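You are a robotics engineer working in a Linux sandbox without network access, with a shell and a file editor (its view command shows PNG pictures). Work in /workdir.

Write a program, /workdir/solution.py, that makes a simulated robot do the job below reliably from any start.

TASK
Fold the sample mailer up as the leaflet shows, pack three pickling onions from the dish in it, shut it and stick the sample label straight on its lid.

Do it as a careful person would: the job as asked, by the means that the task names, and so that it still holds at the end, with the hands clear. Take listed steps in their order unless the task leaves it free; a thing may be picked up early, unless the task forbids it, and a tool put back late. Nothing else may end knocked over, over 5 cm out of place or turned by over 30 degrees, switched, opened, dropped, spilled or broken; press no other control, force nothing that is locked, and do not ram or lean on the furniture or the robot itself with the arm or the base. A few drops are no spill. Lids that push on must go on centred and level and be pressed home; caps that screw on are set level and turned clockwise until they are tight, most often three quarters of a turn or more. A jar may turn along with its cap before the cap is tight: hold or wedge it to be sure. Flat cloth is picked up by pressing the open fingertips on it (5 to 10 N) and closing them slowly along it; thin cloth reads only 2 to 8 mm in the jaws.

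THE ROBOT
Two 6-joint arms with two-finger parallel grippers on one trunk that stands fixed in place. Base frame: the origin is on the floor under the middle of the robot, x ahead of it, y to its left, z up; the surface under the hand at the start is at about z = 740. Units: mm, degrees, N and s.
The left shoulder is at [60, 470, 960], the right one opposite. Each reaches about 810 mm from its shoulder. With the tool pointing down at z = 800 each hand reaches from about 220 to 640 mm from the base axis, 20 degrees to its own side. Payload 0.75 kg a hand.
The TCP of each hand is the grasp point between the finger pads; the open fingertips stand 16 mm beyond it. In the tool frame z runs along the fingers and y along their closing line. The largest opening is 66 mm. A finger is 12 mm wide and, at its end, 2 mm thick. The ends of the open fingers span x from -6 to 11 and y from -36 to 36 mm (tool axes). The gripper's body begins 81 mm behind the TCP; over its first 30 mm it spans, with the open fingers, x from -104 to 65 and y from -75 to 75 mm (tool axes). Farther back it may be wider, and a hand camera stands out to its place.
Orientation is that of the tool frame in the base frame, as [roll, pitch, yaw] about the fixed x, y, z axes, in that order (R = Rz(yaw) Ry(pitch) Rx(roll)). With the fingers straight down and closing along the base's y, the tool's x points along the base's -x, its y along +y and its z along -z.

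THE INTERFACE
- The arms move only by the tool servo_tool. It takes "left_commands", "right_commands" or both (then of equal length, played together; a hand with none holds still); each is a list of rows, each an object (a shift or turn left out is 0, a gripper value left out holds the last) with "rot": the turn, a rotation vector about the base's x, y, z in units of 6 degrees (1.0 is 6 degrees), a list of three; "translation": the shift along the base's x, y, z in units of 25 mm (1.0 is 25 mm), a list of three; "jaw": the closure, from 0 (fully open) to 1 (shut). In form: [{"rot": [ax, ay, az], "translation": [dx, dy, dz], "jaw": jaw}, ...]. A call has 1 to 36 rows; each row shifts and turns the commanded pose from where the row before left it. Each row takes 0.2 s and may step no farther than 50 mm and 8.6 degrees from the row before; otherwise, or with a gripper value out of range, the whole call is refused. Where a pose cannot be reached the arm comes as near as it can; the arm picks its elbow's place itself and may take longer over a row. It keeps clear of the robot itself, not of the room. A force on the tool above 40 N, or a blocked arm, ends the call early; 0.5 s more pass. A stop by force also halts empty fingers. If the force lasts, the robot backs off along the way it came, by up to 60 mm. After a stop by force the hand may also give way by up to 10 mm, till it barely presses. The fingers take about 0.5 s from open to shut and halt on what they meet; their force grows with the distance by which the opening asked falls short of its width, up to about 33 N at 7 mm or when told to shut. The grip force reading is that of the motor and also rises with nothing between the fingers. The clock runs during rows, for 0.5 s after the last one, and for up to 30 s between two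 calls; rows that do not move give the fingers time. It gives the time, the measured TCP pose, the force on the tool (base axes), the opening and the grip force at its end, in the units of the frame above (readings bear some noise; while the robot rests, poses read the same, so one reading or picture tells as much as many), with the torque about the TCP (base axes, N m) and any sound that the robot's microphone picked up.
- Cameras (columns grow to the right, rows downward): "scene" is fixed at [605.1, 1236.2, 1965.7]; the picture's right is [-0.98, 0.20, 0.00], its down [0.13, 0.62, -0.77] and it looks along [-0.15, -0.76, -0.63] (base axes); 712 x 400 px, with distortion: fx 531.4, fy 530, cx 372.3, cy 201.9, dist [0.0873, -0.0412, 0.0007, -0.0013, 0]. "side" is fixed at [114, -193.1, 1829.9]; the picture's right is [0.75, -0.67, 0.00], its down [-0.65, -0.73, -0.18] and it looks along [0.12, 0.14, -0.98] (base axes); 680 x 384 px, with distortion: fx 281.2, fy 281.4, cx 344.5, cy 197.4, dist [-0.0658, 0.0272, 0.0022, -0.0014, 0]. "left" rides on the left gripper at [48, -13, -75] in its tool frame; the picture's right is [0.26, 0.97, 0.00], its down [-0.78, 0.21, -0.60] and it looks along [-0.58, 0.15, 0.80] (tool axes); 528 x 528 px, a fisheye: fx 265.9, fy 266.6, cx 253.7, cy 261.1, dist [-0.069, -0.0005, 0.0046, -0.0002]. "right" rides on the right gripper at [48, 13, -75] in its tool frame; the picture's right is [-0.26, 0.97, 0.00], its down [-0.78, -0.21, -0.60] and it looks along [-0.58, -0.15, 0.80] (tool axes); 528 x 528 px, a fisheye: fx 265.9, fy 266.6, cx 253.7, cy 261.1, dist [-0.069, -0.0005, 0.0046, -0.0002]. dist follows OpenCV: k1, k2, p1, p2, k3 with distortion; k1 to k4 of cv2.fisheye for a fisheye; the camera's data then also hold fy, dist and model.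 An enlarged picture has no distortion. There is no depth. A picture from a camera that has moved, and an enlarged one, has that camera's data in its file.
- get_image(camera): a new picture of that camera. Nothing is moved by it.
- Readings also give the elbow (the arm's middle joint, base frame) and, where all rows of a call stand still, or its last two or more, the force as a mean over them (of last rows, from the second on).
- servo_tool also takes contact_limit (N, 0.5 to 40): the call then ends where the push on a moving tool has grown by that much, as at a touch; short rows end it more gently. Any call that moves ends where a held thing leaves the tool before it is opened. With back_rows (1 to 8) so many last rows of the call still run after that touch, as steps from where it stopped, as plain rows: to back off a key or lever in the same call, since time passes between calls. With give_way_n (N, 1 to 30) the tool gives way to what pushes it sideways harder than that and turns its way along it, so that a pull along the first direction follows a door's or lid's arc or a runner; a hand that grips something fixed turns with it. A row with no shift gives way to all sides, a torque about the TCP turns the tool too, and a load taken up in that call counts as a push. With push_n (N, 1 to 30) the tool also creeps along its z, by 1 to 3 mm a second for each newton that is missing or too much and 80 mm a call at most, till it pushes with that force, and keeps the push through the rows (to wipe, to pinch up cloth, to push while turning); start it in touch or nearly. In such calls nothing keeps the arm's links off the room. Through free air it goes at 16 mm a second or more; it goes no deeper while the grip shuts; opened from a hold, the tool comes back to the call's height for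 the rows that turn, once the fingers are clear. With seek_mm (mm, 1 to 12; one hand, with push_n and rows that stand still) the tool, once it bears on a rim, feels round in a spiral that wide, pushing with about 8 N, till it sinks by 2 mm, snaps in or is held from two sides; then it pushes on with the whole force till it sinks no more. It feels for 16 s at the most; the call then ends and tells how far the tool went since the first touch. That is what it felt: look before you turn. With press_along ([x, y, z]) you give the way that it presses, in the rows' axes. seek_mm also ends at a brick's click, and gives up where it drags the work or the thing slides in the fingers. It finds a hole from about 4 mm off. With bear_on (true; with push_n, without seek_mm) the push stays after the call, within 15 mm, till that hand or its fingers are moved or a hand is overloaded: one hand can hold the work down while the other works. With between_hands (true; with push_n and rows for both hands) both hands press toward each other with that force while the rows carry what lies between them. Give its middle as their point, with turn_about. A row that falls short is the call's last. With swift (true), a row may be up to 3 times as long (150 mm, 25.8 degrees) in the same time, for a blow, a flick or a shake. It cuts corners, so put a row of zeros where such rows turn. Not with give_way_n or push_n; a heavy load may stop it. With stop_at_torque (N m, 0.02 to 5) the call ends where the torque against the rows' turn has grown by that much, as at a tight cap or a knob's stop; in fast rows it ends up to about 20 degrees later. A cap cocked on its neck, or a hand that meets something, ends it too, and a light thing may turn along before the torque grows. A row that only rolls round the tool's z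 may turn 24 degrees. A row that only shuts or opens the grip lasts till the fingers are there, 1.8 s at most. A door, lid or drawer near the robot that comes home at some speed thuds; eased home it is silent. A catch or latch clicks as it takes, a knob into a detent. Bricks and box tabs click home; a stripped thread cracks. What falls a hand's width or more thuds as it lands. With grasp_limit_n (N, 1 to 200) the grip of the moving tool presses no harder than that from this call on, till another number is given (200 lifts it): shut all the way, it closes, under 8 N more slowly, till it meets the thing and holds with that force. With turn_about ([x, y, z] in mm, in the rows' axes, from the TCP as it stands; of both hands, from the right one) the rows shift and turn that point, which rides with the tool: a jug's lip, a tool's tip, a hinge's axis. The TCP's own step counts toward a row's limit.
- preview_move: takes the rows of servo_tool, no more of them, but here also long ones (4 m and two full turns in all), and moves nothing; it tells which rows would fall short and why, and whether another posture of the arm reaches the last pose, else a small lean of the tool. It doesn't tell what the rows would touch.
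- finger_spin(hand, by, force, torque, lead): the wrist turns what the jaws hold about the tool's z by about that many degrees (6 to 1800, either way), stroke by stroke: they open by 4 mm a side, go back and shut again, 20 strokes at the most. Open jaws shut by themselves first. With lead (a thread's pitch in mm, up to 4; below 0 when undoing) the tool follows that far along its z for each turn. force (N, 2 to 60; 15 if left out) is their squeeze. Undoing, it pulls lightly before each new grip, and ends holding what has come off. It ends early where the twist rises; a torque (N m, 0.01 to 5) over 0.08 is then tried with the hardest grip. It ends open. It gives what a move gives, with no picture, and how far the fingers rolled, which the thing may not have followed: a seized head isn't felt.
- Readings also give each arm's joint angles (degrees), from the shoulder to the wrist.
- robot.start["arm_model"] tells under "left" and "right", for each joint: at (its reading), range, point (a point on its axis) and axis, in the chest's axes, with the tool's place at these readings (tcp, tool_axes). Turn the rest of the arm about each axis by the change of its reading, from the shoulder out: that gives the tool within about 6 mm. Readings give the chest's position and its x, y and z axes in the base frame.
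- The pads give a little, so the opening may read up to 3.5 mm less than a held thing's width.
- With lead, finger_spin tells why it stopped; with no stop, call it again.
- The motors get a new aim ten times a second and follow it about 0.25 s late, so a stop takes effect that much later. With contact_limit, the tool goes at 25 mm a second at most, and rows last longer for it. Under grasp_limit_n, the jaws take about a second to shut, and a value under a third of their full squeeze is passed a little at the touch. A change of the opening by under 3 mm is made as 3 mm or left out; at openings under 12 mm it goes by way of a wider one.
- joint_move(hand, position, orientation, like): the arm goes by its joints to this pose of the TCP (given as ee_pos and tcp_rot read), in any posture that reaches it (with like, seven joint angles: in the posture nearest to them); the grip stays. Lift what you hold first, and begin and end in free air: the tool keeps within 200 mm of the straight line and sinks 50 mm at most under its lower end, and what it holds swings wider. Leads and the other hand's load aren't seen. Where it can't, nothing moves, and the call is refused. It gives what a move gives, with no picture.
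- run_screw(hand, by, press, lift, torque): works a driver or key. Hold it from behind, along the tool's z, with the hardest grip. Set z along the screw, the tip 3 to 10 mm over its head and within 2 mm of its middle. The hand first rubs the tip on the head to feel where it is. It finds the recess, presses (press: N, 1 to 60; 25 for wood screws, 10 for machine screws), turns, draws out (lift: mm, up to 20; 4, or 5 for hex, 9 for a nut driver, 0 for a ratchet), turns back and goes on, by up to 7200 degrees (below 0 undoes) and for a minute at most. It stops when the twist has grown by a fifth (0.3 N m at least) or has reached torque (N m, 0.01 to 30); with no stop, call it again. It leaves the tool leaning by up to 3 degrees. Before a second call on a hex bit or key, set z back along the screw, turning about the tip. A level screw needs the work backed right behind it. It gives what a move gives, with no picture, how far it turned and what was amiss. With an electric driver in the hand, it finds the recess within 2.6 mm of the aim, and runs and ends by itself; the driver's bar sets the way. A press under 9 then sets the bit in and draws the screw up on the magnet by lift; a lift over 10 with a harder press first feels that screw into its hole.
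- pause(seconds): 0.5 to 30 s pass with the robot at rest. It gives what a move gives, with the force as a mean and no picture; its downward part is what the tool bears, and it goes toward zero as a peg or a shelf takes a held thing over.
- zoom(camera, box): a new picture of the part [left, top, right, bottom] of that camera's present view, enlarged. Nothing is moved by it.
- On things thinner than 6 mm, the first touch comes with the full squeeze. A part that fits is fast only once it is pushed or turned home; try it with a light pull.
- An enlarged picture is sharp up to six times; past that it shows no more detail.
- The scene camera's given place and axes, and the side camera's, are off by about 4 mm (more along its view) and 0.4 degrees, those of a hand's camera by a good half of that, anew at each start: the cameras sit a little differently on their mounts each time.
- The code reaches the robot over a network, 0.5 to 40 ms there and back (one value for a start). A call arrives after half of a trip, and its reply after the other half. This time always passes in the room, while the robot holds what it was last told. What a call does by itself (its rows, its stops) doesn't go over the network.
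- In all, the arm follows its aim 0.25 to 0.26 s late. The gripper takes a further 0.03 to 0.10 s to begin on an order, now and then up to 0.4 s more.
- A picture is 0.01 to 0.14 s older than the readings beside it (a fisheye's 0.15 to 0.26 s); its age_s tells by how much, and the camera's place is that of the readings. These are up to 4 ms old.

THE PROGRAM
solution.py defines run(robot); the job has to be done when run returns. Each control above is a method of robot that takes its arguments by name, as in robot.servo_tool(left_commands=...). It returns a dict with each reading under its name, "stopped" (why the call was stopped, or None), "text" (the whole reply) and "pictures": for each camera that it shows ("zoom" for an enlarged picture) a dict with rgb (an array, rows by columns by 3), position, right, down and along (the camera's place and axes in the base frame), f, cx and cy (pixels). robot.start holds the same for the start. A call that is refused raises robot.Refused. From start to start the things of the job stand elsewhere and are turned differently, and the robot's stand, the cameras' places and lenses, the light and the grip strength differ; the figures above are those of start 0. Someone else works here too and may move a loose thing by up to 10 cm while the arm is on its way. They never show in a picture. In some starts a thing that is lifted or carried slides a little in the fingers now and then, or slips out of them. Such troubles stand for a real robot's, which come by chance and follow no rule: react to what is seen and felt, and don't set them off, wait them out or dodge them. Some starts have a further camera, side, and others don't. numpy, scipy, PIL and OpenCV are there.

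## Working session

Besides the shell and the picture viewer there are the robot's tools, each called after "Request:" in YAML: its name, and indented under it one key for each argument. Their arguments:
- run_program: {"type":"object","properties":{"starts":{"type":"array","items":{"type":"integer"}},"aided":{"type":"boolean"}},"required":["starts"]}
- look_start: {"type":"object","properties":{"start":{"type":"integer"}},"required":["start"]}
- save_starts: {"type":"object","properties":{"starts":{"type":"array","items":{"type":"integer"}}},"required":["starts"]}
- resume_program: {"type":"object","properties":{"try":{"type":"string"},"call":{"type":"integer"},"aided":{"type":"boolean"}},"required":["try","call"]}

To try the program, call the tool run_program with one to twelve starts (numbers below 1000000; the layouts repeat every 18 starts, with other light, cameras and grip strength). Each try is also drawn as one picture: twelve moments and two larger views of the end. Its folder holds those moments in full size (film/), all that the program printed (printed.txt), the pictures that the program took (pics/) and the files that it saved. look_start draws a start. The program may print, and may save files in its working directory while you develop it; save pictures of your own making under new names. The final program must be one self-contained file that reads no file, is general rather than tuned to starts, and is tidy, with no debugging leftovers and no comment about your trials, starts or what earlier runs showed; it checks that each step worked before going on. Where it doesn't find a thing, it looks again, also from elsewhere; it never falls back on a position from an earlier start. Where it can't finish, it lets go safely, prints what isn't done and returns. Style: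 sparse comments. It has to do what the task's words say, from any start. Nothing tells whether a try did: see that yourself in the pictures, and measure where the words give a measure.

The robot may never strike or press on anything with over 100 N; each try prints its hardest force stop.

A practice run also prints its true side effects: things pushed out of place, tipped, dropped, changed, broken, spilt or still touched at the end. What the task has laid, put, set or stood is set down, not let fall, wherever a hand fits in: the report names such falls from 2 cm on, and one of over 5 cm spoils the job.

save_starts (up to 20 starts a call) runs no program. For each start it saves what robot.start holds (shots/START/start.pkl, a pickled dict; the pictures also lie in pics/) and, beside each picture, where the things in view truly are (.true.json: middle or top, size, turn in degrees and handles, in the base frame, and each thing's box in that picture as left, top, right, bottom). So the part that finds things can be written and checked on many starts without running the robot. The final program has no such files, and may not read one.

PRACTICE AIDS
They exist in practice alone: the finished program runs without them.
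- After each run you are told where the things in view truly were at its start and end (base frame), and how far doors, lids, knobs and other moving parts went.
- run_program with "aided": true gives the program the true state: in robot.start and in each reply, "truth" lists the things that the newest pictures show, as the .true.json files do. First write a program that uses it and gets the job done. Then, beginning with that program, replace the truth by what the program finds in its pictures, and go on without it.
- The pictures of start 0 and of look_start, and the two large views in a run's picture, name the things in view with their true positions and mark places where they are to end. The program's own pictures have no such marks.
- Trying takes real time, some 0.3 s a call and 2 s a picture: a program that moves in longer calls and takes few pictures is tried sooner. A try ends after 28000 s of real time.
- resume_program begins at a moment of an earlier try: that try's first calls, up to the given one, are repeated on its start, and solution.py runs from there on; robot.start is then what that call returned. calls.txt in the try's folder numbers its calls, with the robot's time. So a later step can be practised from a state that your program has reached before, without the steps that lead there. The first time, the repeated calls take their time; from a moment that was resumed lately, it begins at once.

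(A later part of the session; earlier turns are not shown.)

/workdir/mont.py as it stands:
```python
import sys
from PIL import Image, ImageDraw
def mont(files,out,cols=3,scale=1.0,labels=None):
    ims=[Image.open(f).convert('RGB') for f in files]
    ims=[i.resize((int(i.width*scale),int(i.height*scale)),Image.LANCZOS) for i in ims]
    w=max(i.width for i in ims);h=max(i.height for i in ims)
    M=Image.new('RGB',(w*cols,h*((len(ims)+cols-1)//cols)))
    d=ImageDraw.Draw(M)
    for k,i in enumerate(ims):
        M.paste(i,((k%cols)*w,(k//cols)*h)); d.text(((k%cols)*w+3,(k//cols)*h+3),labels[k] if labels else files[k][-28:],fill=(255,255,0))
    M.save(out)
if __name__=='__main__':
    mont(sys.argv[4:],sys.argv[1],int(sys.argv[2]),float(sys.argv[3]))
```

```bash
cd /workdir && cat src/a_head.py src/f_rig.py src/g_job.py
```

```text
"""Fold the sample mailer, pack three onions in it, shut it and label it."""
import re
from contextlib import suppress
from functools import partial

import cv2
import numpy as np
from scipy import ndimage
from scipy.optimize import least_squares
from scipy.sparse.csgraph import dijkstra
from scipy.spatial.transform import Rotation, Slerp

TABLE = 740.0
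X, Y, Z = np.eye(3)


class Failed(Exception):
    pass


class OutOfReach(Failed):
    pass


class Moved(Failed):
    pass


def vec(*a):
    return np.array(a, float)


def unit(v):
    v = np.asarray(v, float)
    return v / np.linalg.norm(v)


def turn(axis, degrees):
    return Rotation.from_rotvec(unit(axis) * np.radians(degrees)).as_matrix()


def rotvec(R):
    return np.degrees(Rotation.from_matrix(R).as_rotvec())


def from_rotvec(v):
    return Rotation.from_rotvec(np.radians(v)).as_matrix()


def pose(R=np.eye(3), p=(0, 0, 0)):
    T = np.eye(4)
    T[:3, :3], T[:3, 3] = R, p
    return T


def apply(T, P):
    return np.asarray(P, float) @ T[:3, :3].T + T[:3, 3]


def inv(T):
    return pose(T[:3, :3].T, -T[:3, :3].T @ T[:3, 3])


def wrap(a):
    return (a + 180) % 360 - 180


def sin(a):
    return np.sin(np.radians(a))


def cos(a):
    return np.cos(np.radians(a))


def aim(z, x):
    """Tool axes with the fingers along z and the camera's side toward x."""
    z = unit(z)
    x = unit(x - np.dot(x, z) * z)
    return np.column_stack([x, np.cross(z, x), z])


class Rig:
    """Both arms and the cameras; poses given to it are true ones in the base frame."""

    def __init__(self, robot):
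        self.robot = robot
        self.left, self.right = Hand("left", robot.start), Hand("right", robot.start)
        self.hands = (self.left, self.right)
        self.fixed = {n: View(p) for n, p in robot.start["pictures"].items() if n not in ("left", "right")}
        self.sources = {"left": self.left, "right": self.right, **{name: FixedCamera() for name in self.fixed}}
        self.reply, self.clicks = robot.start, 0

    def take(self, reply):
        self.reply = reply
        heard(reply)
        self.clicks += str(reply.get("heard")).count("click")
        for hand in self.hands:
            hand.update(reply)
        return reply

    def wait(self, seconds=0.5):
        self.take(self.robot.pause(seconds=seconds))

    def shot(self, camera, box=None):
        if box is None:
            picture = seen(self.robot.get_image(camera=camera))["pictures"][camera]
        else:
            picture = seen(self.robot.zoom(camera=camera, box=[int(b) for b in box]))["pictures"]["zoom"]
        source = self.sources[camera]
        return Shot(picture, source, (0.8, 0.2) if source in self.hands else (0.3, 0.02))

    def close_ups(self, points, margin):
        """What each room camera shows of these points and that many mm around them."""
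        shots = []
        for name, view in self.fixed.items():
            uv, size = view.project(points), view.rgb.shape[1::-1]
            pad = margin * view.f[0] / np.linalg.norm(points.mean(0) - view.T[:3, 3])
            low, high = np.clip([uv.min(0) - pad, uv.max(0) + pad], 0, size)
            if min(high - low) > 20:
                shots.append(self.shot(name, [*low, *high]))
        return shots

    def plan(self, paths, speed, spin):
        """Joint angles, jaw values and pushes, row by row, for paths played in step."""
        rows = {hand: [] for hand in paths}
        q = {h: h.goal + h.errors[:6] for h in paths}
        here = {h: (h.aimed, h.jaw, h.push) for h in paths}
        for k in range(max(len(path) for path in paths.values())):
            goal = {}
            for hand, path in paths.items():
                step = path[min(k, len(path) - 1)]
                step = step if isinstance(step, tuple) else (step,)
                goal[hand] = [old if new is None else new for new, old in zip(step + (None, None), here[hand])]
            count = 1
            for hand in paths:
                d = difference(goal[hand][0], here[hand][0])
                count = max(count, np.linalg.norm(d[:3]) / speed, np.linalg.norm(d[3:]) / spin,
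                            np.linalg.norm(goal[hand][2] - here[hand][2]) / 4)
            count = int(np.ceil(count - 1e-3))
            for hand in paths:
                (A, _, a), (B, jaw, b) = here[hand], goal[hand]
                for t in np.arange(1, count + 1) / count:
                    target = shifted(between(A, B, t), -hand.local)
                    q[hand], miss = hand.solve(target, q[hand], hand.errors[:6])
                    if miss > 1.5:
                        raise OutOfReach(f"the {hand.name} hand can't reach {np.round(target[:3, 3])} ({np.round(q[hand])})")
                    rows[hand].append((q[hand] - hand.errors[:6], jaw, a + (b - a) * t))
            here = goal
        return rows

    def play(self, rows, **options):
        while count := min(36, len(next(iter(rows.values())))):
            commands = {hand.name + "_commands": [hand.step(*row) for row in path[:count]] for hand, path in rows.items()}
            stopped = self.take(self.robot.servo_tool(**commands, **options))["stopped"]
            if stopped:
                log("STOP", stopped[:70])
                rows = {h: rows.get(h) or [(h.goal, h.jaw, h.push)] * len(next(iter(rows.values()))) for h in self.hands}
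                for hand in self.hands:
                    hand.restart()
                row = re.search(r"row (\d+).*held thing", stopped)
                if not row:
                    return stopped
                count = int(row[1]) - 1 if int(row[1]) > 1 else 0
            rows = {hand: path[count:] for hand, path in rows.items()}
        return None

    def move(self, paths, speed=30, spin=7, **options):
        """paths: hand -> poses, or (pose, jaw, push) with None for no change. Tells why it was stopped, if it was."""
        holders = {h: h.push for h in self.hands if h not in paths and h.push.any()}
        stopped = self.play(self.plan(paths, speed, spin), **options)
        if stopped and holders:
            self.play(self.plan({h: [(h.aimed, None, 0.7 * push)] for h, push in holders.items()}, speed, spin))
        return stopped

    def swing(self, hand, postures, jaw):
        """Takes a hand through these joint angles, so that the wrist rolls the way it can."""
        rows = [(q, jaw, np.zeros(3)) for a, b in zip([hand.goal] + postures, postures)
                for q in np.linspace(a, b, hand.rows_between(a, b) + 1)[1:]]
        if stopped := self.play({hand: rows}):
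            raise Failed(f"a hand met something on its way: {stopped}")

    def fly(self, paths, speed=30, spin=7, within=None):
        """A move through free air; with a tolerance, the hands are then trimmed to it."""
        rows = self.plan(paths, speed, spin)
        stopped = self.play({hand: path + path[-1:] for hand, path in rows.items()})
        for attempt in range(5):
            if stopped:
                raise Failed(f"a hand met something on its way: {stopped}")
            for hand in rows:
                hand.learn_lag(0.2 if attempt == 0 else 1.0)
            rows = {h: [(h.goal, h.jaw, h.push)] * 2 for h in rows
                    if within and attempt < 4 and np.linalg.norm(difference(h.aimed, h.T)[:3]) > within}
            if not rows:
                return
            for hand in rows:
                off = hand.goal - hand.q
                hand.lean = np.where(np.abs(off) > 0.12, np.sign(off), hand.lean)
            stopped = self.play(rows)


BOUNDS = np.vstack([box_points((110, -560, 805), (175, 560, 850)), box_points((620, -200, 740), (640, 200, 950))])

# For each stage: the mailer's x, the y within the arms' reach, and the room (from v, to v, width) to its left and right.
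ROOM = {
    "back": (295, (-65, 55), [(-65, 65, 242)], [(-65, 65, 250), (100, 300, 305)]),
    "front": (380, (-65, 50), [(-65, 65, 242)], [(-160, -40, 297), (-50, 150, 280)]),
    "earsL": (380, (-70, 50), [(-150, 100, 250)], [(-65, 65, 245)]),
    "earsR": (380, (-65, 50), [(-65, 65, 242)], [(-120, 100, 292)]),
    "sideL": (380, (-70, 35), [(-65, 65, 260)], [(-65, 65, 245)]),
    "sideR": (385, (0, 90), [(-65, 65, 160)], [(-65, 65, 330)]),
    "box": (372, (-42, -26), [], []),
}


def lean(degrees, heading=0.0):
    """The way from the fingertips to the wrist: tilted from upright toward u, turned by heading toward v."""
    return vec(sin(degrees) * cos(heading), sin(degrees) * sin(heading), cos(degrees))


def facing(degrees, heading, roll):
    """The camera's side of a leaning hand: toward the robot at no heading and roll, upward at a roll of 90."""
    level = vec(sin(heading), -cos(heading), 0)
    return level * cos(roll) + np.cross(level, lean(degrees, heading)) * sin(roll)


class Bench:
    """Moves given in the mailer's frame. side is 1 for the right hand and -1 for the left, which mirrors u."""

    def __init__(self, rig, mailer):
        self.rig, self.mailer, self.around = rig, mailer, {}

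    def hand(self, side):
        return self.rig.right if side > 0 else self.rig.left

    def along(self, side, v):
        return self.mailer.T[:3, :3] @ (vec(side, 1, 1) * v)

    def tool(self, side, at, back, camera=-Y, finger=None, gap=66.0):
        """Tool pose with the shut fingertips at a point, or the tip of the finger that lies toward `finger`."""
        R = aim(-self.along(side, back), self.along(side, camera))
        tip = vec(2, 0, 16)
        if finger is not None:
            tip[1] = np.sign(R[:, 1] @ self.along(side, finger)) * (gap / 2 + 0.5)
        return pose(R, apply(self.mailer.T, vec(side, 1, 1) * at) - R @ tip)

    def above(self, T, height):
        return shifted(T, (0, 0, max(0.0, TABLE + height - T[2, 3])))

    def rise(self, hands, height):
        paths = {h: [(self.above(h.aimed, height), None, np.zeros(3))] for h in hands if h.aimed[2, 3] < TABLE + height - 2}
        if paths:
            self.rig.fly(paths)

    def things(self, hand):
        """Points on all that a hand has to keep clear of."""
        frames, other = self.mailer.frames(), self.hand(hand.side)
        card = [apply(F, np.vstack([P, EDGE_AT[EDGE_PANEL == k][::2]])) for k, (F, P) in enumerate(zip(frames, PANEL_GRID))]
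        gripper = [apply(other.T, box_points(*box)) for box in hull(other.jaw)]
        return np.vstack(card + gripper + [BOUNDS] + list(self.around.values()))

    def cross(self, hand, T, jaw):
        self.rig.swing(hand, hand.route(hand.posture(T), jaw, self.things(hand)), jaw)

    def park(self, *sides, height=100):
        """Takes hands to their own sides of the mailer, from where their cameras see it."""
        self.rise([self.hand(side) for side in sides], height)
        for side in sides:
            self.cross(self.hand(side), self.tool(side, vec(250, -25, 130), Z), self.hand(side).jaw)

    def travel(self, goals, height=60, within=1.5):
        """Each hand rises, crosses over at that height or more, and comes down to its (pose, jaw)."""
        self.rise(goals, height)
        for hand, (T, jaw) in goals.items():
            self.cross(hand, self.above(T, height), jaw)
        self.rig.fly({h: [T] for h, (T, _) in goals.items()}, within=within)

    def go(self, side, T, jaw, height=60):
        self.travel({self.hand(side): (T, jaw)}, height)

    def expect(self, **angles):
        self.mailer.angles.update(angles)

    def angle(self, *names):
        return min(self.mailer.angles[name] for name in names)

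    def views(self):
        rig, frames = self.rig, self.mailer.frames()
        points = np.vstack([apply(F, P[::4]) for F, P in zip(frames, PANEL_GRID) if len(P)])
        return rig.close_ups(points, 70) + [rig.shot(hand.name) for hand in rig.hands]

    def look(self, **ranges):
        """Finds the mailer anew, with the named creases anywhere in their ranges. Tells how far it has moved."""
        before, shots = self.mailer, self.views()
        free = {name: 3.0 for name, angle in before.angles.items() if abs(angle) > 0.5}
        free.update({name: 8.0 for name in ranges})

        def fitted(guess):
            for shot in shots:
                shot.place()
            return fit(guess, shots, (8, 8, 4), free, (16, 9, 5, 3, 3))

        found = fitted(before)
        elsewhere = search(before, shots, 120, np.arange(-30, 31, 10))
        if np.abs((elsewhere.place - found.place) * (1, 1, 3)).max() > 14:
            found = max([(agreement(m, shots), k, m) for k, m in enumerate(fitted(g) for g in (elsewhere, before))])[2]
        for name, (low, high) in ranges.items():
            guesses = [Mailer(*found.place, {**found.angles, name: a}) for a in np.arange(low, high + 1, 7.0)]
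            guess = max(guesses + [found], key=lambda m: agreement(m, shots, 4))
            if abs(guess.angles[name] - found.angles[name]) > 7:
                found = fitted(guess)
        self.mailer = found
        looked(self, shots, ranges)
        return np.abs((found.place - before.place) * (1, 1, 2)).max()

    def confirm(self):
        """A last look before a hand takes hold of the loose mailer."""
        if self.look() > 12:
            raise Moved("the mailer has been moved")

    def touch(self, goals, force, gap=6):
        """Lowers each hand from over its pose till it presses on what lies there. Tells how much higher that is."""
        rig = self.rig
        rig.move({h: [shifted(T, (0, 0, gap))] * 2 for h, T in goals.items()}, speed=6)
        heights = {h: [h.T[2, 3] - T[2, 3]] for h, T in goals.items()}
        for h in goals:
            h.command = shifted(h.command, (0, 0, np.clip(heights[h][0] - gap, -6, 3)))
        moving = list(goals)
        for height in [*np.arange(gap - 4.5, 2, -4), *np.arange(1.5, -14, -2)]:
            rig.move({h: [shifted(goals[h], (0, 0, height))] for h in moving}, speed=4)
            for h in moving:
                heights[h].append(h.T[2, 3] - goals[h][2, 3])
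            moving = [h for h in moving if heights[h][-1] < height + 2.6 or heights[h][-2] > heights[h][-1] + 0.7]
            if not moving:
                break
        else:
            raise Failed("a hand felt no surface under it")
        for h, T in goals.items():
            log("   touch", h.name, np.array(heights[h]), "xy", (h.T - T)[:2, 3], h.force)
        sunk = self.press({h: shifted(T, (0, 0, heights[h][-1])) for h, T in goals.items()}, force)
        return [heights[h][-1] - sunk[h] for h in goals]

    def press(self, goals, force):
        """Pushes down with that force, short of the robot's force stop, following what gives. Tells how far it gave."""
        sunk, pressing, push = dict.fromkeys(goals, 0.0), list(goals), min(force, 10)
        for _ in range(8):
            self.rig.move({h: [(shifted(goals[h], -sunk[h] * Z), None, -push * Z)] for h in pressing})
            gave = {h: goals[h][2, 3] - sunk[h] - h.T[2, 3] for h in pressing}
            log("   touch press", push, [(h.force, round(gave[h], 1)) for h in pressing])
            pressing = [h for h in pressing if (push < force or gave[h] > 1.5) and np.linalg.norm(h.force) < 24]
            if not pressing:
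                break
            for h in pressing:
                sunk[h] += max(gave[h] - 0.8, 0)
            push = min(force, push + 4)
        return sunk

    def land(self, goals, force, gap=6):
        """A touch at table level, which also corrects the hands' height."""
        for hand, height in zip(goals, self.touch(goals, force, gap)):
            hand.local[2] -= height

    def hold(self, side, at, back, camera=-Y, height=60, force=18, gap=6):
        """Presses the card on the table with one hand's shut fingertips."""
        hand, T = self.hand(side), self.tool(side, vec(*at, CARD + 1), back, camera)
        self.go(side, shifted(T, (0, 0, gap + 16)), 1, height)
        if gap < 10:
            self.confirm()
        self.land({hand: T}, force, gap)

    def lift_off(self, *sides):
        hands = [self.hand(side) for side in sides]
        self.rig.move({h: [(shifted(h.aimed, (0, 0, 15)), None, np.zeros(3))] for h in hands}, speed=8)

    def drag(self, place, point):
        """Slides the card to a place under both hands' fingertips."""
        def tools():
            R = self.mailer.T[:3, :3].T
            return {self.hand(s): self.tool(s, vec(*point), R @ lean(25, -90 * s) * (s, 1, 1), R @ -X * (s, 1, 1)) for s in (1, -1)}

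        self.travel({h: (shifted(T, (0, 0, 22)), 1) for h, T in tools().items()})
        self.confirm()
        self.land(tools(), 9)
        first, paths = self.mailer.place, {h: [] for h in self.rig.hands}
        last = tools()
        for t in np.linspace(0.2, 1, 5):
            self.mailer.place = first + (place - first) * t * 1.2
            for h, T in tools().items():
                paths[h].append((T, None, -9 * Z + 3 * unit(T[:3, 3] - last[h][:3, 3] + 1e-6)))
            last = tools()
        self.mailer.place = place
        self.rig.move(paths, speed=16, spin=5)
        self.lift_off(1, -1)

    def lane(self, stage):
        """The place for a stage between the dish and the feeder, and how far off it the mailer may be."""
        x, reach, left, right = ROOM[stage]

        def free(name, side, bands):
            P = self.around[name]
            return min([(side * P[(P[:, 0] > x + a) & (P[:, 0] < x + b), 1]).min(initial=900) - width for a, b, width in bands], default=900)

        low, high = np.clip([-free("feeder", -1, right), free("dish", 1, left)], *reach)
        y = (low + high) / 2 if low < high else 0.75 * low + 0.25 * high
        return vec(x, y, -90), vec(8, max(5, (high - low) / 2), 4)

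    def bring(self, stage):
        """Slides the mailer to where there is room for a stage."""
        for tried in range(6):
            place, within = self.lane(stage)
            log("bring", stage, place, within)
            if np.all(np.abs(self.mailer.place - place) <= within * (1 + 0.2 * tried)):
                return
            if self.angle("lid") > 80:
                self.drag(place, (60, 0, 68))
            elif self.angle("outerL") > 80:
                self.carry(place)
                self.let_go()
            else:
                self.drag(place, (112, 88, 4) if self.angle("back") < 10 else (150, -5, 4))
            self.park(1, -1, height=70)
            self.look()
        raise Failed("the mailer won't slide to where it can be worked on")

    def scoop(self, side, hinge, out, length, angle, force, camera=-Y, height=60):
        """Bends a flat flap up: one fingertip bears on its edge and carries it by friction. Tells if it held."""
        rig, hand, out = self.rig, self.hand(side), vec(*out, 0)
        back = out * sin(8) + Z * cos(8)

        def at(r, a, rise=0.0):
            return self.tool(side, vec(*hinge, 0.3 + rise) + r * (out * cos(a) + Z * sin(a)), back, camera, out)

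        def push(a):
            return self.along(side, -0.85 * force * (out * cos(a) + Z * sin(a)))

        self.go(side, at(length + 5, 0, 22), 0, height)
        self.land({hand: at(length + 5, 0)}, 4)
        rig.move({hand: [(at(length, 0), None, push(0) - 4 * Z)]}, speed=3)
        where(self,hand,'edge',at(length,0))
        rig.move({hand: [(hand.aimed, 1, push(0) - down * Z) for down in np.repeat((3, 2, 1, 0), 3)]}, grasp_limit_n=force)
        where(self,hand,'seat',at(length,0))
        rig.move({hand: [(at(length, a), None, push(a)) for a in (6, 12, 18, 24, 30)]}, speed=3)
        lifted = hand.width
        rig.wait(1.2)
        held = hand.width > max(30, lifted - 7)
        where(self,hand,'top %d %s'%(lifted,held),at(length,30))
        angle = angle if held else 30
        if angle > 30:
            rig.move({hand: [(at(length, a), None, push(a)) for a in np.linspace(30, angle, 5)[1:]]}, speed=3)
            where(self,hand,'top')
        rig.move({hand: [(at(length + 6, angle), 0, np.zeros(3)), at(length + 16, angle)]}, speed=4, grasp_limit_n=200)
        return held


def calibrate(rig):
    """Finds the flat blank and, by viewing it from many sides, the errors of the arms and the cameras."""
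    def stand(at, z=-Z, x=-X):
        rig.fly({h: [pose(aim(vec(1, h.side, 1) * z, vec(1, h.side, 1) * x), vec(1, h.side, 1) * at)] for h in rig.hands})
        return [rig.shot(h.name) for h in rig.hands]

    def overview():
        return rig.close_ups(np.mgrid[150:601:450, -300:301:600, TABLE:TABLE + 1].reshape(3, -1).T, 0)

    wide = stand((330, 350, 960)) + [rig.shot(name) for name in rig.fixed]
    for shot in wide:
        shot.source.white = shot.table_colour()
    after = overview()
    for _ in range(3):
        shots = list(before := after)
        for at, z, x in (((330, 130, 900), (0, 0, -1), (-1, 0, 0)), ((330, 130, 860), (0, -0.2, -1), (0, 1, 0)),
                         ((330, 130, 840), (0, -0.6, -1), (1, 0.8, 0)), ((330, 130, 860), (0, -0.2, -1), (0, 1, 0)),
                         ((300, 130, 860), (-0.3, -0.5, -1), (-1, 0, 0)), ((300, 130, 860), (0.4, 0, -1), (-1, -1, 0))):
            shots += stand(at, z, x)
        stand((330, 350, 960))
        after = overview()
        changed = sum(np.sum((a.card > 0.8) & (b.clear > 0.8)) for a, b in zip(before, after)) / sum(a.card.sum() for a in before)
        log("changed %.4f" % changed)
        if changed < 0.01:
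            break
    mailer = search(Mailer(300, 0, -90), shots, 180, np.arange(-180, 180, 10))
    spreads = {source: source.spread for source in rig.sources.values()}
    for reaches in ((40, 30, 20, 10, 5, 3), (6, 3, 3)):
        for source, spread in spreads.items():
            source.spread = spread
        for shot in shots:
            shot.place()
        mailer = fit(mailer, shots, (15, 15, 6), reaches=reaches, learn=True)
    log('calib', mailer.place, mailer.support, mailer.cost, FRESH.get('at'), rig.left.errors, rig.right.errors)
    if mailer.support < 300:
        raise Failed("the flat mailer is not to be seen")
    return mailer
```

```bash
cd /workdir && cat src/i_pack.py src/j_label.py src/k_run.py
```

```text
class Packer(Folder):
    """The onions and the lid."""

    def onions(self, shots):
        """The onions in view: those outside the mailer, and (in its frame) those in it."""
        found = [(p, apply(inv(self.mailer.T), p)) for p in find_onions(shots, self.mailer)]
        return [p for p, q in found if np.any(np.abs(q[:2]) > (100, 60))], [q for _, q in found if np.all(np.abs(q[:2]) < (85, 50))]

    def find_dish(self, least):
        """Looks for loose onions, from further places while fewer than that many show. The dish lies along their row."""
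        rig, hand = self.rig, self.hand(-1)
        for at in ((330, 330, 950), (420, 280, 960), (300, 420, 940), (330, 120, 980)):
            self.go(-1, pose(aim(-Z, -X), at), 0)
            loose = self.onions([rig.shot(name) for name in (hand.name, *rig.fixed)])[0]
            if len(loose) >= least:
                break
        if len(loose) >= 3:
            middle = np.mean(loose[:3], 0)
            self.row = np.linalg.svd(loose[:3] - middle)[2][0]
            dish = pose(np.column_stack([self.row, np.cross(Z, self.row), Z]), (*middle[:2], TABLE))
            self.around["dish"] = apply(dish, box_points((-122, -47, 0), (122, 47, 18), 10))
        self.around["onions"] = np.reshape([p + box_points((-18, -18, -18), (18, 18, 22)) for p in loose], (-1, 3))
        log("onions", loose)
        return loose

    def grasp_pose(self, middle):
        """A hand over an onion, pitched as it will be in the mailer, with its camera on a side that the arm allows."""
        for side in (-1, 1):
            hand = self.hand(side)
            for across in (self.row, np.cross(Z, self.row)):
                for camera in sorted((np.cross(Z, across), np.cross(across, Z)), key=lambda d: d @ vec(1, side, 0)):
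                    T = pose(aim(camera * sin(20) - Z * cos(20), camera), middle + 4 * Z)
                    with suppress(OutOfReach):
                        if min(hand.posture(shifted(T, up * Z))[4] for up in (0, 90)) > 15 and clearance(T, 0, BOUNDS) > 5:
                            return side, T
        raise OutOfReach("an onion lies out of reach")

    def pick(self, middle):
        """Takes up an onion, following it if it has been moved. Tells which hand has it."""
        rig = self.rig
        for _ in range(3):
            side, T = self.grasp_pose(middle)
            hand = self.hand(side)
            self.go(side, shifted(T, 75 * Z), 0.1, 100)
            near = self.onions([rig.shot(hand.name)])[0]
            if not near:
                raise Moved("an onion has been moved")
            middle, last = min(near, key=lambda p: np.linalg.norm(p - middle)), middle
            log("onion", last, middle, [t['centre'] for t in rig.robot.get_image(camera=hand.name).get('truth', []) if t['name'] == 'pickling onion'])
            if np.linalg.norm(middle - last) < 20:
                break
        T = shifted(T, middle - last)
        rig.fly({hand: [shifted(T, -40 * T[:3, 2])]}, within=1.5)
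        rig.move({hand: [T]}, speed=10)
        rig.move({hand: [(T, 1)] * 8}, grasp_limit_n=8)
        log("grip", hand.width, rig.reply['left_grasp_force'], (hand.T - T)[:3, 3])
        rig.move({hand: [shifted(T, 80 * Z)]}, speed=16)
        if not 28 < hand.width < 56:
            raise Failed("an onion was missed")
        return side

    def put(self, side, u, v):
        """Sets the onion in a hand on the mailer's floor."""
        rig, hand = self.rig, self.hand(side)
        for _ in range(3):
            T = self.tool(side, vec(side * u, v, 14), turn(X, 20) @ lean(-side * u / 4.5), Y)
            self.go(side, shifted(T, 85 * Z), 1, 105)
            if self.look() < 6:
                break
        if not 28 < hand.width < 56:
            raise Failed("an onion slipped")
        rig.fly({hand: [shifted(T, 12 * Z)]}, speed=12, within=2)
        rig.move({hand: [T]}, speed=4)
        rep(self, 'set %s' % (hand.T - T)[:3, 3])
        rig.move({hand: [(hand.aimed, 1 - min(hand.width + 11, 66) / 66)] * 4}, grasp_limit_n=200)
        rig.move({hand: [shifted(T, 85 * Z)]}, speed=12)
        self.packed = self.onions([rig.shot(hand.name)])[1]
        log("packed", self.packed)

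    def on_lid(self, side, u, s, n, tilt, gap, finger=False):
        """Jaws across the lid; s runs up from its hinge and n out of its inner face. finger: the tip on that side is meant."""
        F = panel_frames(self.mailer.angles)["lid"]
        back, camera = F[:3, :3] @ vec(sin(tilt), cos(tilt), 0), F[:3, :3] @ vec(-cos(tilt), sin(tilt), 0)
        return self.tool(side, apply(F, (u, 121.4 + s, n)), back, camera, F[:3, 2] if finger else None, gap), 1 - gap / 66

    def hold_lid(self):
        rig, hand, at = self.rig, self.hand(-1), partial(self.on_lid, -1)
        self.go(-1, *at(170, 100, 0, 75, 50))
        self.confirm()
        rig.fly({hand: [at(70, 72, 0, 75, 50)]}, speed=15, within=1.5)
        rig.move({hand: [at(70, 72, 0, 75, 0)] * 4}, grasp_limit_n=200)

    def flap_path(self, side, hinge, out, tilt, force=0.0):
        """One finger sweeps a flap of the lid round to its inner face while the other passes behind the lid."""
        return [(*self.on_lid(side, *vec(*hinge) + d * vec(*out), n, tilt, 66, True), self.along(side, -force * push * Y))
                for d, n, push in ((75, -20, 0), (40, -20, 0), (40, 10, 1), (36, 33, 1), (26, 44, 1), (8, 48, 0.7), (-14, 42, 0.3), (-30, 31, 0))]

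    def crease_flap(self, side, hinge, out, tilt, gap):
        rig, hand, path = self.rig, self.hand(side), self.flap_path(side, hinge, out, tilt, 2.5)
        self.go(side, *path[0][:2])
        rig.fly({hand: [path[1]]}, speed=15)
        holder = self.hand(-side)
        for T, jaw, push in path[2:]:
            rig.move({hand: [(T, jaw, push)], holder: [(holder.aimed, None, -push)]}, speed=6)
            rep(self, 'swept %s %s' % tuple(self.mailer.T[:3, :3].T @ (h.T - h.aimed)[:3, 3] for h in rig.hands), 'wingL', 'wingR', 'tuck', 'lid')
        tip = vec(*hinge) - 36 * vec(*out)
        rig.move({hand: [self.on_lid(side, *tip, n, tilt, g) for n, g in ((-2, 52), (2, 38), (gap / 2 + 2, gap + 12), *[(gap / 2, gap)] * 4)]},
                 speed=4, grasp_limit_n=15)
        rep(self, 'squeezed %.1f' % hand.width, 'wingL', 'wingR', 'tuck', 'lid', 'back')

    def leave_flap(self, side, hinge, out, tilt):
        rig, hand, path = self.rig, self.hand(side), self.flap_path(side, hinge, out, tilt)
        clear = self.on_lid(side, *vec(*hinge) + 75 * vec(*out), 36, tilt, 66, True)
        rig.move({hand: [(hand.aimed, 0)] * 2 + path[:3:-1] + [clear]}, speed=8, grasp_limit_n=200)
        rep(self, 'left', 'wingL', 'wingR', 'tuck', 'lid', 'back')

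    def crease_lid(self):
        rig, tuck, wing = self.rig, ((22, 109.8), (0, 1), 30), ((87.3, 60), (1, 0), 60)
        self.hold_lid()
        self.crease_flap(1, *tuck, 22)
        self.leave_flap(1, *tuck)
        self.expect(tuck=80)
        self.crease_flap(1, *wing, 0)
        self.expect(wingR=170)
        rig.move({self.hand(-1): [self.on_lid(-1, 70, 72, 0, 75, 50)] * 3 + [self.on_lid(-1, 170, 100, 0, 75, 50)]}, speed=12)
        self.crease_flap(-1, *wing, 0)
        self.expect(wingR=90, wingL=90)
        self.leave_flap(-1, *wing)
        self.leave_flap(1, *wing)

    def corner_pose(self, lid, tuck, s, r=28):
        """One fingertip on the lid, s from its hinge, and the other on the tuck flap."""
        frames = panel_frames({**self.mailer.angles, "lid": lid, "tuck": tuck})
        rear, front = apply(frames["lid"], (15, 121.4 + s, -2)), apply(frames["tuck"], (15, 231.2 + r, -2))
        gap = np.linalg.norm(rear - front)
        back = np.cross(X, rear - front) / gap * cos(20) + X * sin(20)
        return self.tool(1, (rear + front) / 2, back, X), 1 - gap / 66

    def shut(self):
        rig, hand = self.rig, self.hand(1)
        N = ('lid', 'tuck', 'back', 'front', 'wingL', 'wingR')
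        lid = self.mailer.angles["lid"]
        T, _ = self.corner_pose(lid, 120, 96)
        self.go(1, shifted(T, 60 * Z), 1 - 56 / 66, 200)
        self.confirm()
        rig.fly({hand: [shifted(T, 30 * Z)]}, within=1.5)
        rig.move({hand: [shifted(T, 15 * Z), (T, 1 - 44 / 66)]}, speed=5)
        rep(self, 'down', *N)
        for a, t, s in ((lid, 120, 96), (15, 120, 94), (30, 120, 91), (45, 120, 88), (56, 120, 86), (66, 118, 84)):
            rig.move({hand: [self.corner_pose(a, t, s)] * 2}, speed=5, spin=4)
            rep(self, 'arc %s' % (self.mailer.T[:3, :3].T @ (hand.T - hand.aimed)[:3, 3]), *N)

        def on_top(a, pitch, gap):
            at = apply(panel_frames({**self.mailer.angles, "lid": a})["lid"], (15, 205, -2))
            return self.tool(1, at, turn(X, pitch) @ lean(20), X, Y, gap), 1 - gap / 66

        for a, pitch, gap in ((68, 30, 44), (72, 20, 60), (82, 10, 66), (91, 5, 66), (95, 5, 66)):
            rig.move({hand: [on_top(a, pitch, gap)] * 2}, speed=4, spin=4)
            rep(self, 'top %s' % (self.mailer.T[:3, :3].T @ (hand.T - hand.aimed)[:3, 3]), *N, pic=(0, 0, 70) if a in (68,) else None)
        self.lift_off(1)
        self.expect(lid=90, tuck=90)


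LID_TOP = 67.5


class Labeller(Packer):
    """The label: its free end is curled up between upright fingers, then it is laid on the lid."""

    def find_label(self):
        """Where the label lies on its feeder."""
        rig, hand = self.rig, self.hand(1)
        for at in ((340, -385, 940), (400, -330, 980), (300, -440, 960)):
            self.go(1, pose(aim(-Z, -X), at), 0)
            shots = [rig.shot(hand.name)]
            if (place := spot_label(shots)) is not None:
                place, clear = fit_label(shots, place)
                log("label", place, round(clear, 2))
                if clear > 0.2:
                    self.around["feeder"] = apply(label_frame(place, TABLE), box_points((-22, -60, 0), (99, 60, 76), 10))
                    return place
        raise Failed("there is no label on the feeder")

    def take_label(self):
        rig, hand = self.rig, self.hand(1)
        place = self.find_label()
        self.go(1, label_frame(place) @ pose(aim(-Z, -Y), (10, 45, 60)), 0)
        place, clear = fit_label([rig.shot(hand.name)], place, reach=6)
        log("label", place, round(clear, 2))
        if clear < 0.2:
            raise Moved("the label has been moved")
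        L = label_frame(place)

        def at(along, up, gap=66.0, tilt=8):
            """The tip of the finger on the robot's side, measured from the label's free end."""
            R = aim(-lean(-tilt), -Y)
            return L @ pose(R, vec(along - 45, 0, up) - R @ (2, -np.sign(R[0, 1]) * gap / 2, 16)), 1 - gap / 66

        self.go(1, *at(-5, 20), 100)
        self.land({hand: at(-5, -9.2)[0]}, 3)
        rig.move({hand: [(*at(-4, -8), np.zeros(3))] * 2}, speed=3)
        rig.move({hand: [at(1, -6), at(5, -2), at(11, 4), at(17, 9)]}, speed=2)
        label_state(self, 'curl', L)
        rig.move({hand: [at(17, 9, gap) for gap in (58, 50, 42, 34, 26, 18, 10, 0, 0, 0)]}, speed=4, grasp_limit_n=200)
        rig.move({hand: [at(40, 35, 0), at(85, 85, 0), at(95, 110, 0)]}, speed=4.5)
        label_state(self, 'off', L)

    def lay_label(self, free=63):
        rig, hand, holder = self.rig, self.hand(1), self.hand(-1)

        def at(v, w, slope=50, gap=0):
            """The lower fingertip, measured from where the label's far end is to lie."""
            return self.tool(1, vec(17, 41 + v, LID_TOP + w), lean(90 - slope, -90), X, -Y, gap), 1 - gap / 66

        for _ in range(3):
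            self.go(1, *at(-free * cos(50), free * sin(50) + 20), 170)
            if self.look() < 6:
                break
        rig.fly({hand: [at(-free * cos(50), free * sin(50) + 4)]}, within=1)
        rig.move({hand: [at(-(free - 1.5) * cos(a), (free - 1.5) * sin(a)) for a in (46, 46, 35, 22, 8, 8)]}, speed=3)
        label_state(self, 'lay', self.mailer.T)
        T = self.tool(-1, vec(-12, 24, LID_TOP), lean(52, 15), facing(52, 15, 90))
        self.go(-1, shifted(T, 22 * Z), 1, 120)
        self.touch({holder: T}, 6)
        rig.move({hand: [at(1.5 - free, 7, 50, gap) for gap in (7, 14, 20, 20)]})
        rig.move({hand: [at(-20 - free, 8, 50, 20), at(-38 - free, 8, 52, 20)]}, speed=3)
        label_state(self, 'pulled', self.mailer.T)
        self.lift_off(1, -1)

    def label_on_lid(self):
        """The label's place on the lid (u, v and its turn from straight), if it is there."""
        rig, T = self.rig, self.mailer.T
        self.go(1, self.tool(1, vec(45, 0, 140), lean(10), -X), 1, 140)
        place, clear = fit_label([rig.shot("right")], vec(*apply(T, (17, 0, 0))[:2], self.mailer.place[2] + 90), TABLE + LID_TOP, 20)
        found = vec(*apply(inv(T), (*place[:2], TABLE))[:2], place[2] - self.mailer.place[2] - 90)
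        log("on lid", found, round(clear, 2))
        return found if clear > 0.25 else None

    def smooth_label(self, u, v):
        """Wipes the label down from end to end while the other hand holds the lid."""
        rig, hand = self.rig, self.hand(1)

        def at(along):
            return self.tool(1, vec(u, v + along, LID_TOP), lean(25, -20), facing(25, -20, 0))

        T = self.tool(-1, vec(55, 0, LID_TOP), lean(25))
        self.travel({hand: (shifted(at(39), 20 * Z), 1), self.hand(-1): (shifted(T, 20 * Z), 1)}, 120)
        self.confirm()
        self.touch({self.hand(-1): T}, 9)
        height = self.touch({hand: at(39)}, 4)[0]
        rig.move({hand: [(shifted(at(along), height * Z), 1, self.along(1, vec(0, -2, -4))) for along in (35, -45)]}, speed=5)
        label_state(self, 'wiped', self.mailer.T)
        self.lift_off(1, -1)


class Job(Labeller):
    """The steps in their order, each repeated till it is seen to have worked."""

    def __init__(self, rig, mailer):
        super().__init__(rig, mailer)
        self.row, self.packed, self.label = X, [], None

    def withdraw(self, let_go):
        """Takes both hands clear; after a mishap they first let go and back off along their fingers."""
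        for hand in self.rig.hands:
            if let_go:
                jaw, T = max(0, 1 - (hand.width + 16) / 66), hand.aimed
                with suppress(OutOfReach):
                    self.rig.move({hand: [(T, jaw, np.zeros(3))] * 3 + [shifted(T, 10 * Z - 45 * T[:3, 2])]}, speed=8, grasp_limit_n=200)
            elif hand.push.any():
                self.lift_off(-hand.side)
        self.park(1, -1)

    def attempt(self, step, done, enough=None, tries=3, **ranges):
        """Runs a step and looks, with the creases that it works on anywhere in their ranges."""
        moved = 0
        while tries and not done():
            trouble = None
            mark(self, step)
            try:
                step()
            except Failed as error:
                trouble = error
                log("TROUBLE", error, trace())
            self.withdraw(trouble)
            self.look(**ranges)
            moved += isinstance(trouble, Moved)
            tries -= not isinstance(trouble, Moved) or moved > 3
        if not (enough or done)():
            raise Failed(trouble or "it did not hold")

    def survey(self):
        if len(self.find_dish(3)) < 3:
            raise Failed("three onions are not to be seen")
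        self.find_label()
        self.park(1, -1)
        self.look()

    def raise_back(self):
        self.bring("back")
        if self.angle("back") < 30:
            self.lift_back()
        self.pin_strip()
        self.crease_back(False)

    def raise_front(self):
        self.bring("front")
        if self.angle("front") < 40:
            self.lift_front()
        else:
            self.pin_base()
            self.straddle_front()
        self.crease_front()

    def square_back(self):
        self.bring("front")
        self.pin_strip()
        self.crease_back(True)

    def ears(self, side):
        self.bring("ears" + suffix(side))
        self.steady(-side)
        for end, name in ((-1, "frontear"), (1, "backear")):
            if (angle := self.angle(name + suffix(side))) < 78:
                self.ear(side, end, 3 if angle < 50 else 5)

    def square_walls(self):
        self.bring("earsR")
        self.steady(-1)
        self.right_up()

    def side_wall(self, side):
        s = suffix(side)
        if side < 0:
            self.bring("sideL")
            self.steady(1)
        else:
            self.carry(self.lane("sideR")[0])
            self.rig.move({self.hand(-1): [(self.hand(-1).aimed, 1, -14 * Z)] * 2}, grasp_limit_n=200)
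            self.look()
        if self.angle("outer" + s) < 30:
            self.loosen(side)
        self.roll(side)
        mark(self, self.click)
        self.click(side)
        if side > 0:
            self.slide(self.lane("box")[0])
            self.let_go()

    def fold(self):
        at_least = lambda least, *names: lambda: self.angle(*names) >= least
        self.attempt(self.raise_back, at_least(52, "back"), back=(0, 90), backearL=(-30, 0), backearR=(-30, 0))
        self.attempt(self.raise_front, at_least(83, "front"), at_least(76, "front"), 4,
                     front=(0, 100), back=(30, 90), frontearL=(-30, 0), frontearR=(-30, 10))
        self.attempt(self.square_back, at_least(83, "back"), at_least(76, "back"), back=(40, 100), backearL=(-35, 0), backearR=(-35, 0), wingR=(-5, 10))
        walls = {"front": (60, 95), "back": (60, 95)}
        for side in (-1, 1):
            names = [end + "ear" + suffix(side) for end in ("front", "back")]
            self.attempt(partial(self.ears, side), at_least(78, *names), at_least(70, *names), **walls, **dict.fromkeys(names, (0, 100)))
        self.attempt(self.square_walls, at_least(83, *walls), at_least(70, *walls), 2, **walls)
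        for side in (-1, 1):
            outer, top, inner = (name + suffix(side) for name in ("outer", "top", "inner"))
            self.attempt(partial(self.side_wall, side), at_least(84, outer), **{outer: (0, 95), inner: (0, 110), top: (0, 90)})

    def pack_one(self):
        self.bring("box")
        loose = self.find_dish(3 - len(self.packed))
        if not loose:
            raise Failed("no more onions are to be seen")
        u, v = max(((-42, 14), (42, 14), (0, -8), (0, 24), (-42, -20), (42, -20)),
                   key=lambda spot: min([np.linalg.norm(p[:2] - spot) for p in self.packed] + [48]))
        self.put(self.pick(min(loose, key=lambda p: p[1])), u, v)

    def pack(self):
        self.attempt(self.pack_one, lambda: len(self.packed) >= 3, tries=7)

    def fold_flaps(self):
        self.bring("box")
        self.crease_lid()

    def lower_lid(self):
        self.bring("box")
        self.shut()

    def close(self):
        flaps = ("wingL", "wingR", "tuck")
        self.attempt(self.fold_flaps, lambda: self.angle(*flaps) > 62, lid=(-10, 40), **dict.fromkeys(flaps, (0, 110)))
        self.attempt(self.lower_lid, lambda: self.angle("lid") > 85, lid=(0, 95))

    def place_label(self):
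        self.bring("box")
        self.take_label()
        self.lay_label()
        self.park(1, -1, height=120)
        self.look()
        self.label = self.label_on_lid()

    def stick(self):
        self.attempt(self.place_label, lambda: self.label is not None)
        self.smooth_label(*self.label[:2])


def run(robot):
    rig = Rig(robot)
    job, todo = Job(rig, None), ["folding the mailer", "packing the onions", "shutting the lid", "sticking on the label"]
    begin(job)
    try:
        job.mailer = calibrate(rig)
        job.survey()
        for stage in (job.fold, job.pack, job.close, job.stick):
            stage()
            todo.pop(0)
        job.withdraw(False)
    except (Failed, robot.Refused) as error:
        log("GAVE UP", error, trace())
        print(f"Not done: {', '.join(todo) or 'clearing the hands'} ({error}).")
        with suppress(Failed, robot.Refused):
            if job.mailer:
                job.withdraw(True)
    finish(job)
```

```bash
cd /workdir; cat last.sh pts.sh
```

```text
#!/bin/bash
# last.sh [run-prefix]: log of the newest try (V=regex to hide, G=regex to keep, N lines), montage of its snaps
cd /workdir; d=${D:-$(ls -dt runs/*/ | head -1)}; echo $d; grep -v "${V:-touch\|^saved}" $d/log.txt | grep "${G:-.}" | cut -c1-${W:-170} | tail -${N:-60}; tail -2 $d/printed.txt
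if [ -d $d/snap ]; then python3 mont.py v/a.png ${1:-3} ${2:-0.9} $d/snap/*.png; else python3 -c "from PIL import Image;Image.new('RGB',(8,8)).save('v/a.png')"; fi
#!/bin/bash
# pts.sh run-dir: resume points
d=$(ls -d /workdir/runs/$1* | head -1); grep -B1 -h '^saved' $d/log.txt | grep -v '^--' | paste - - | while read a n name b s c t; do echo -n "$s:$name@$(grep " $t s " $d/calls.txt | tail -1 | awk '{print $1}') "; done; echo
```

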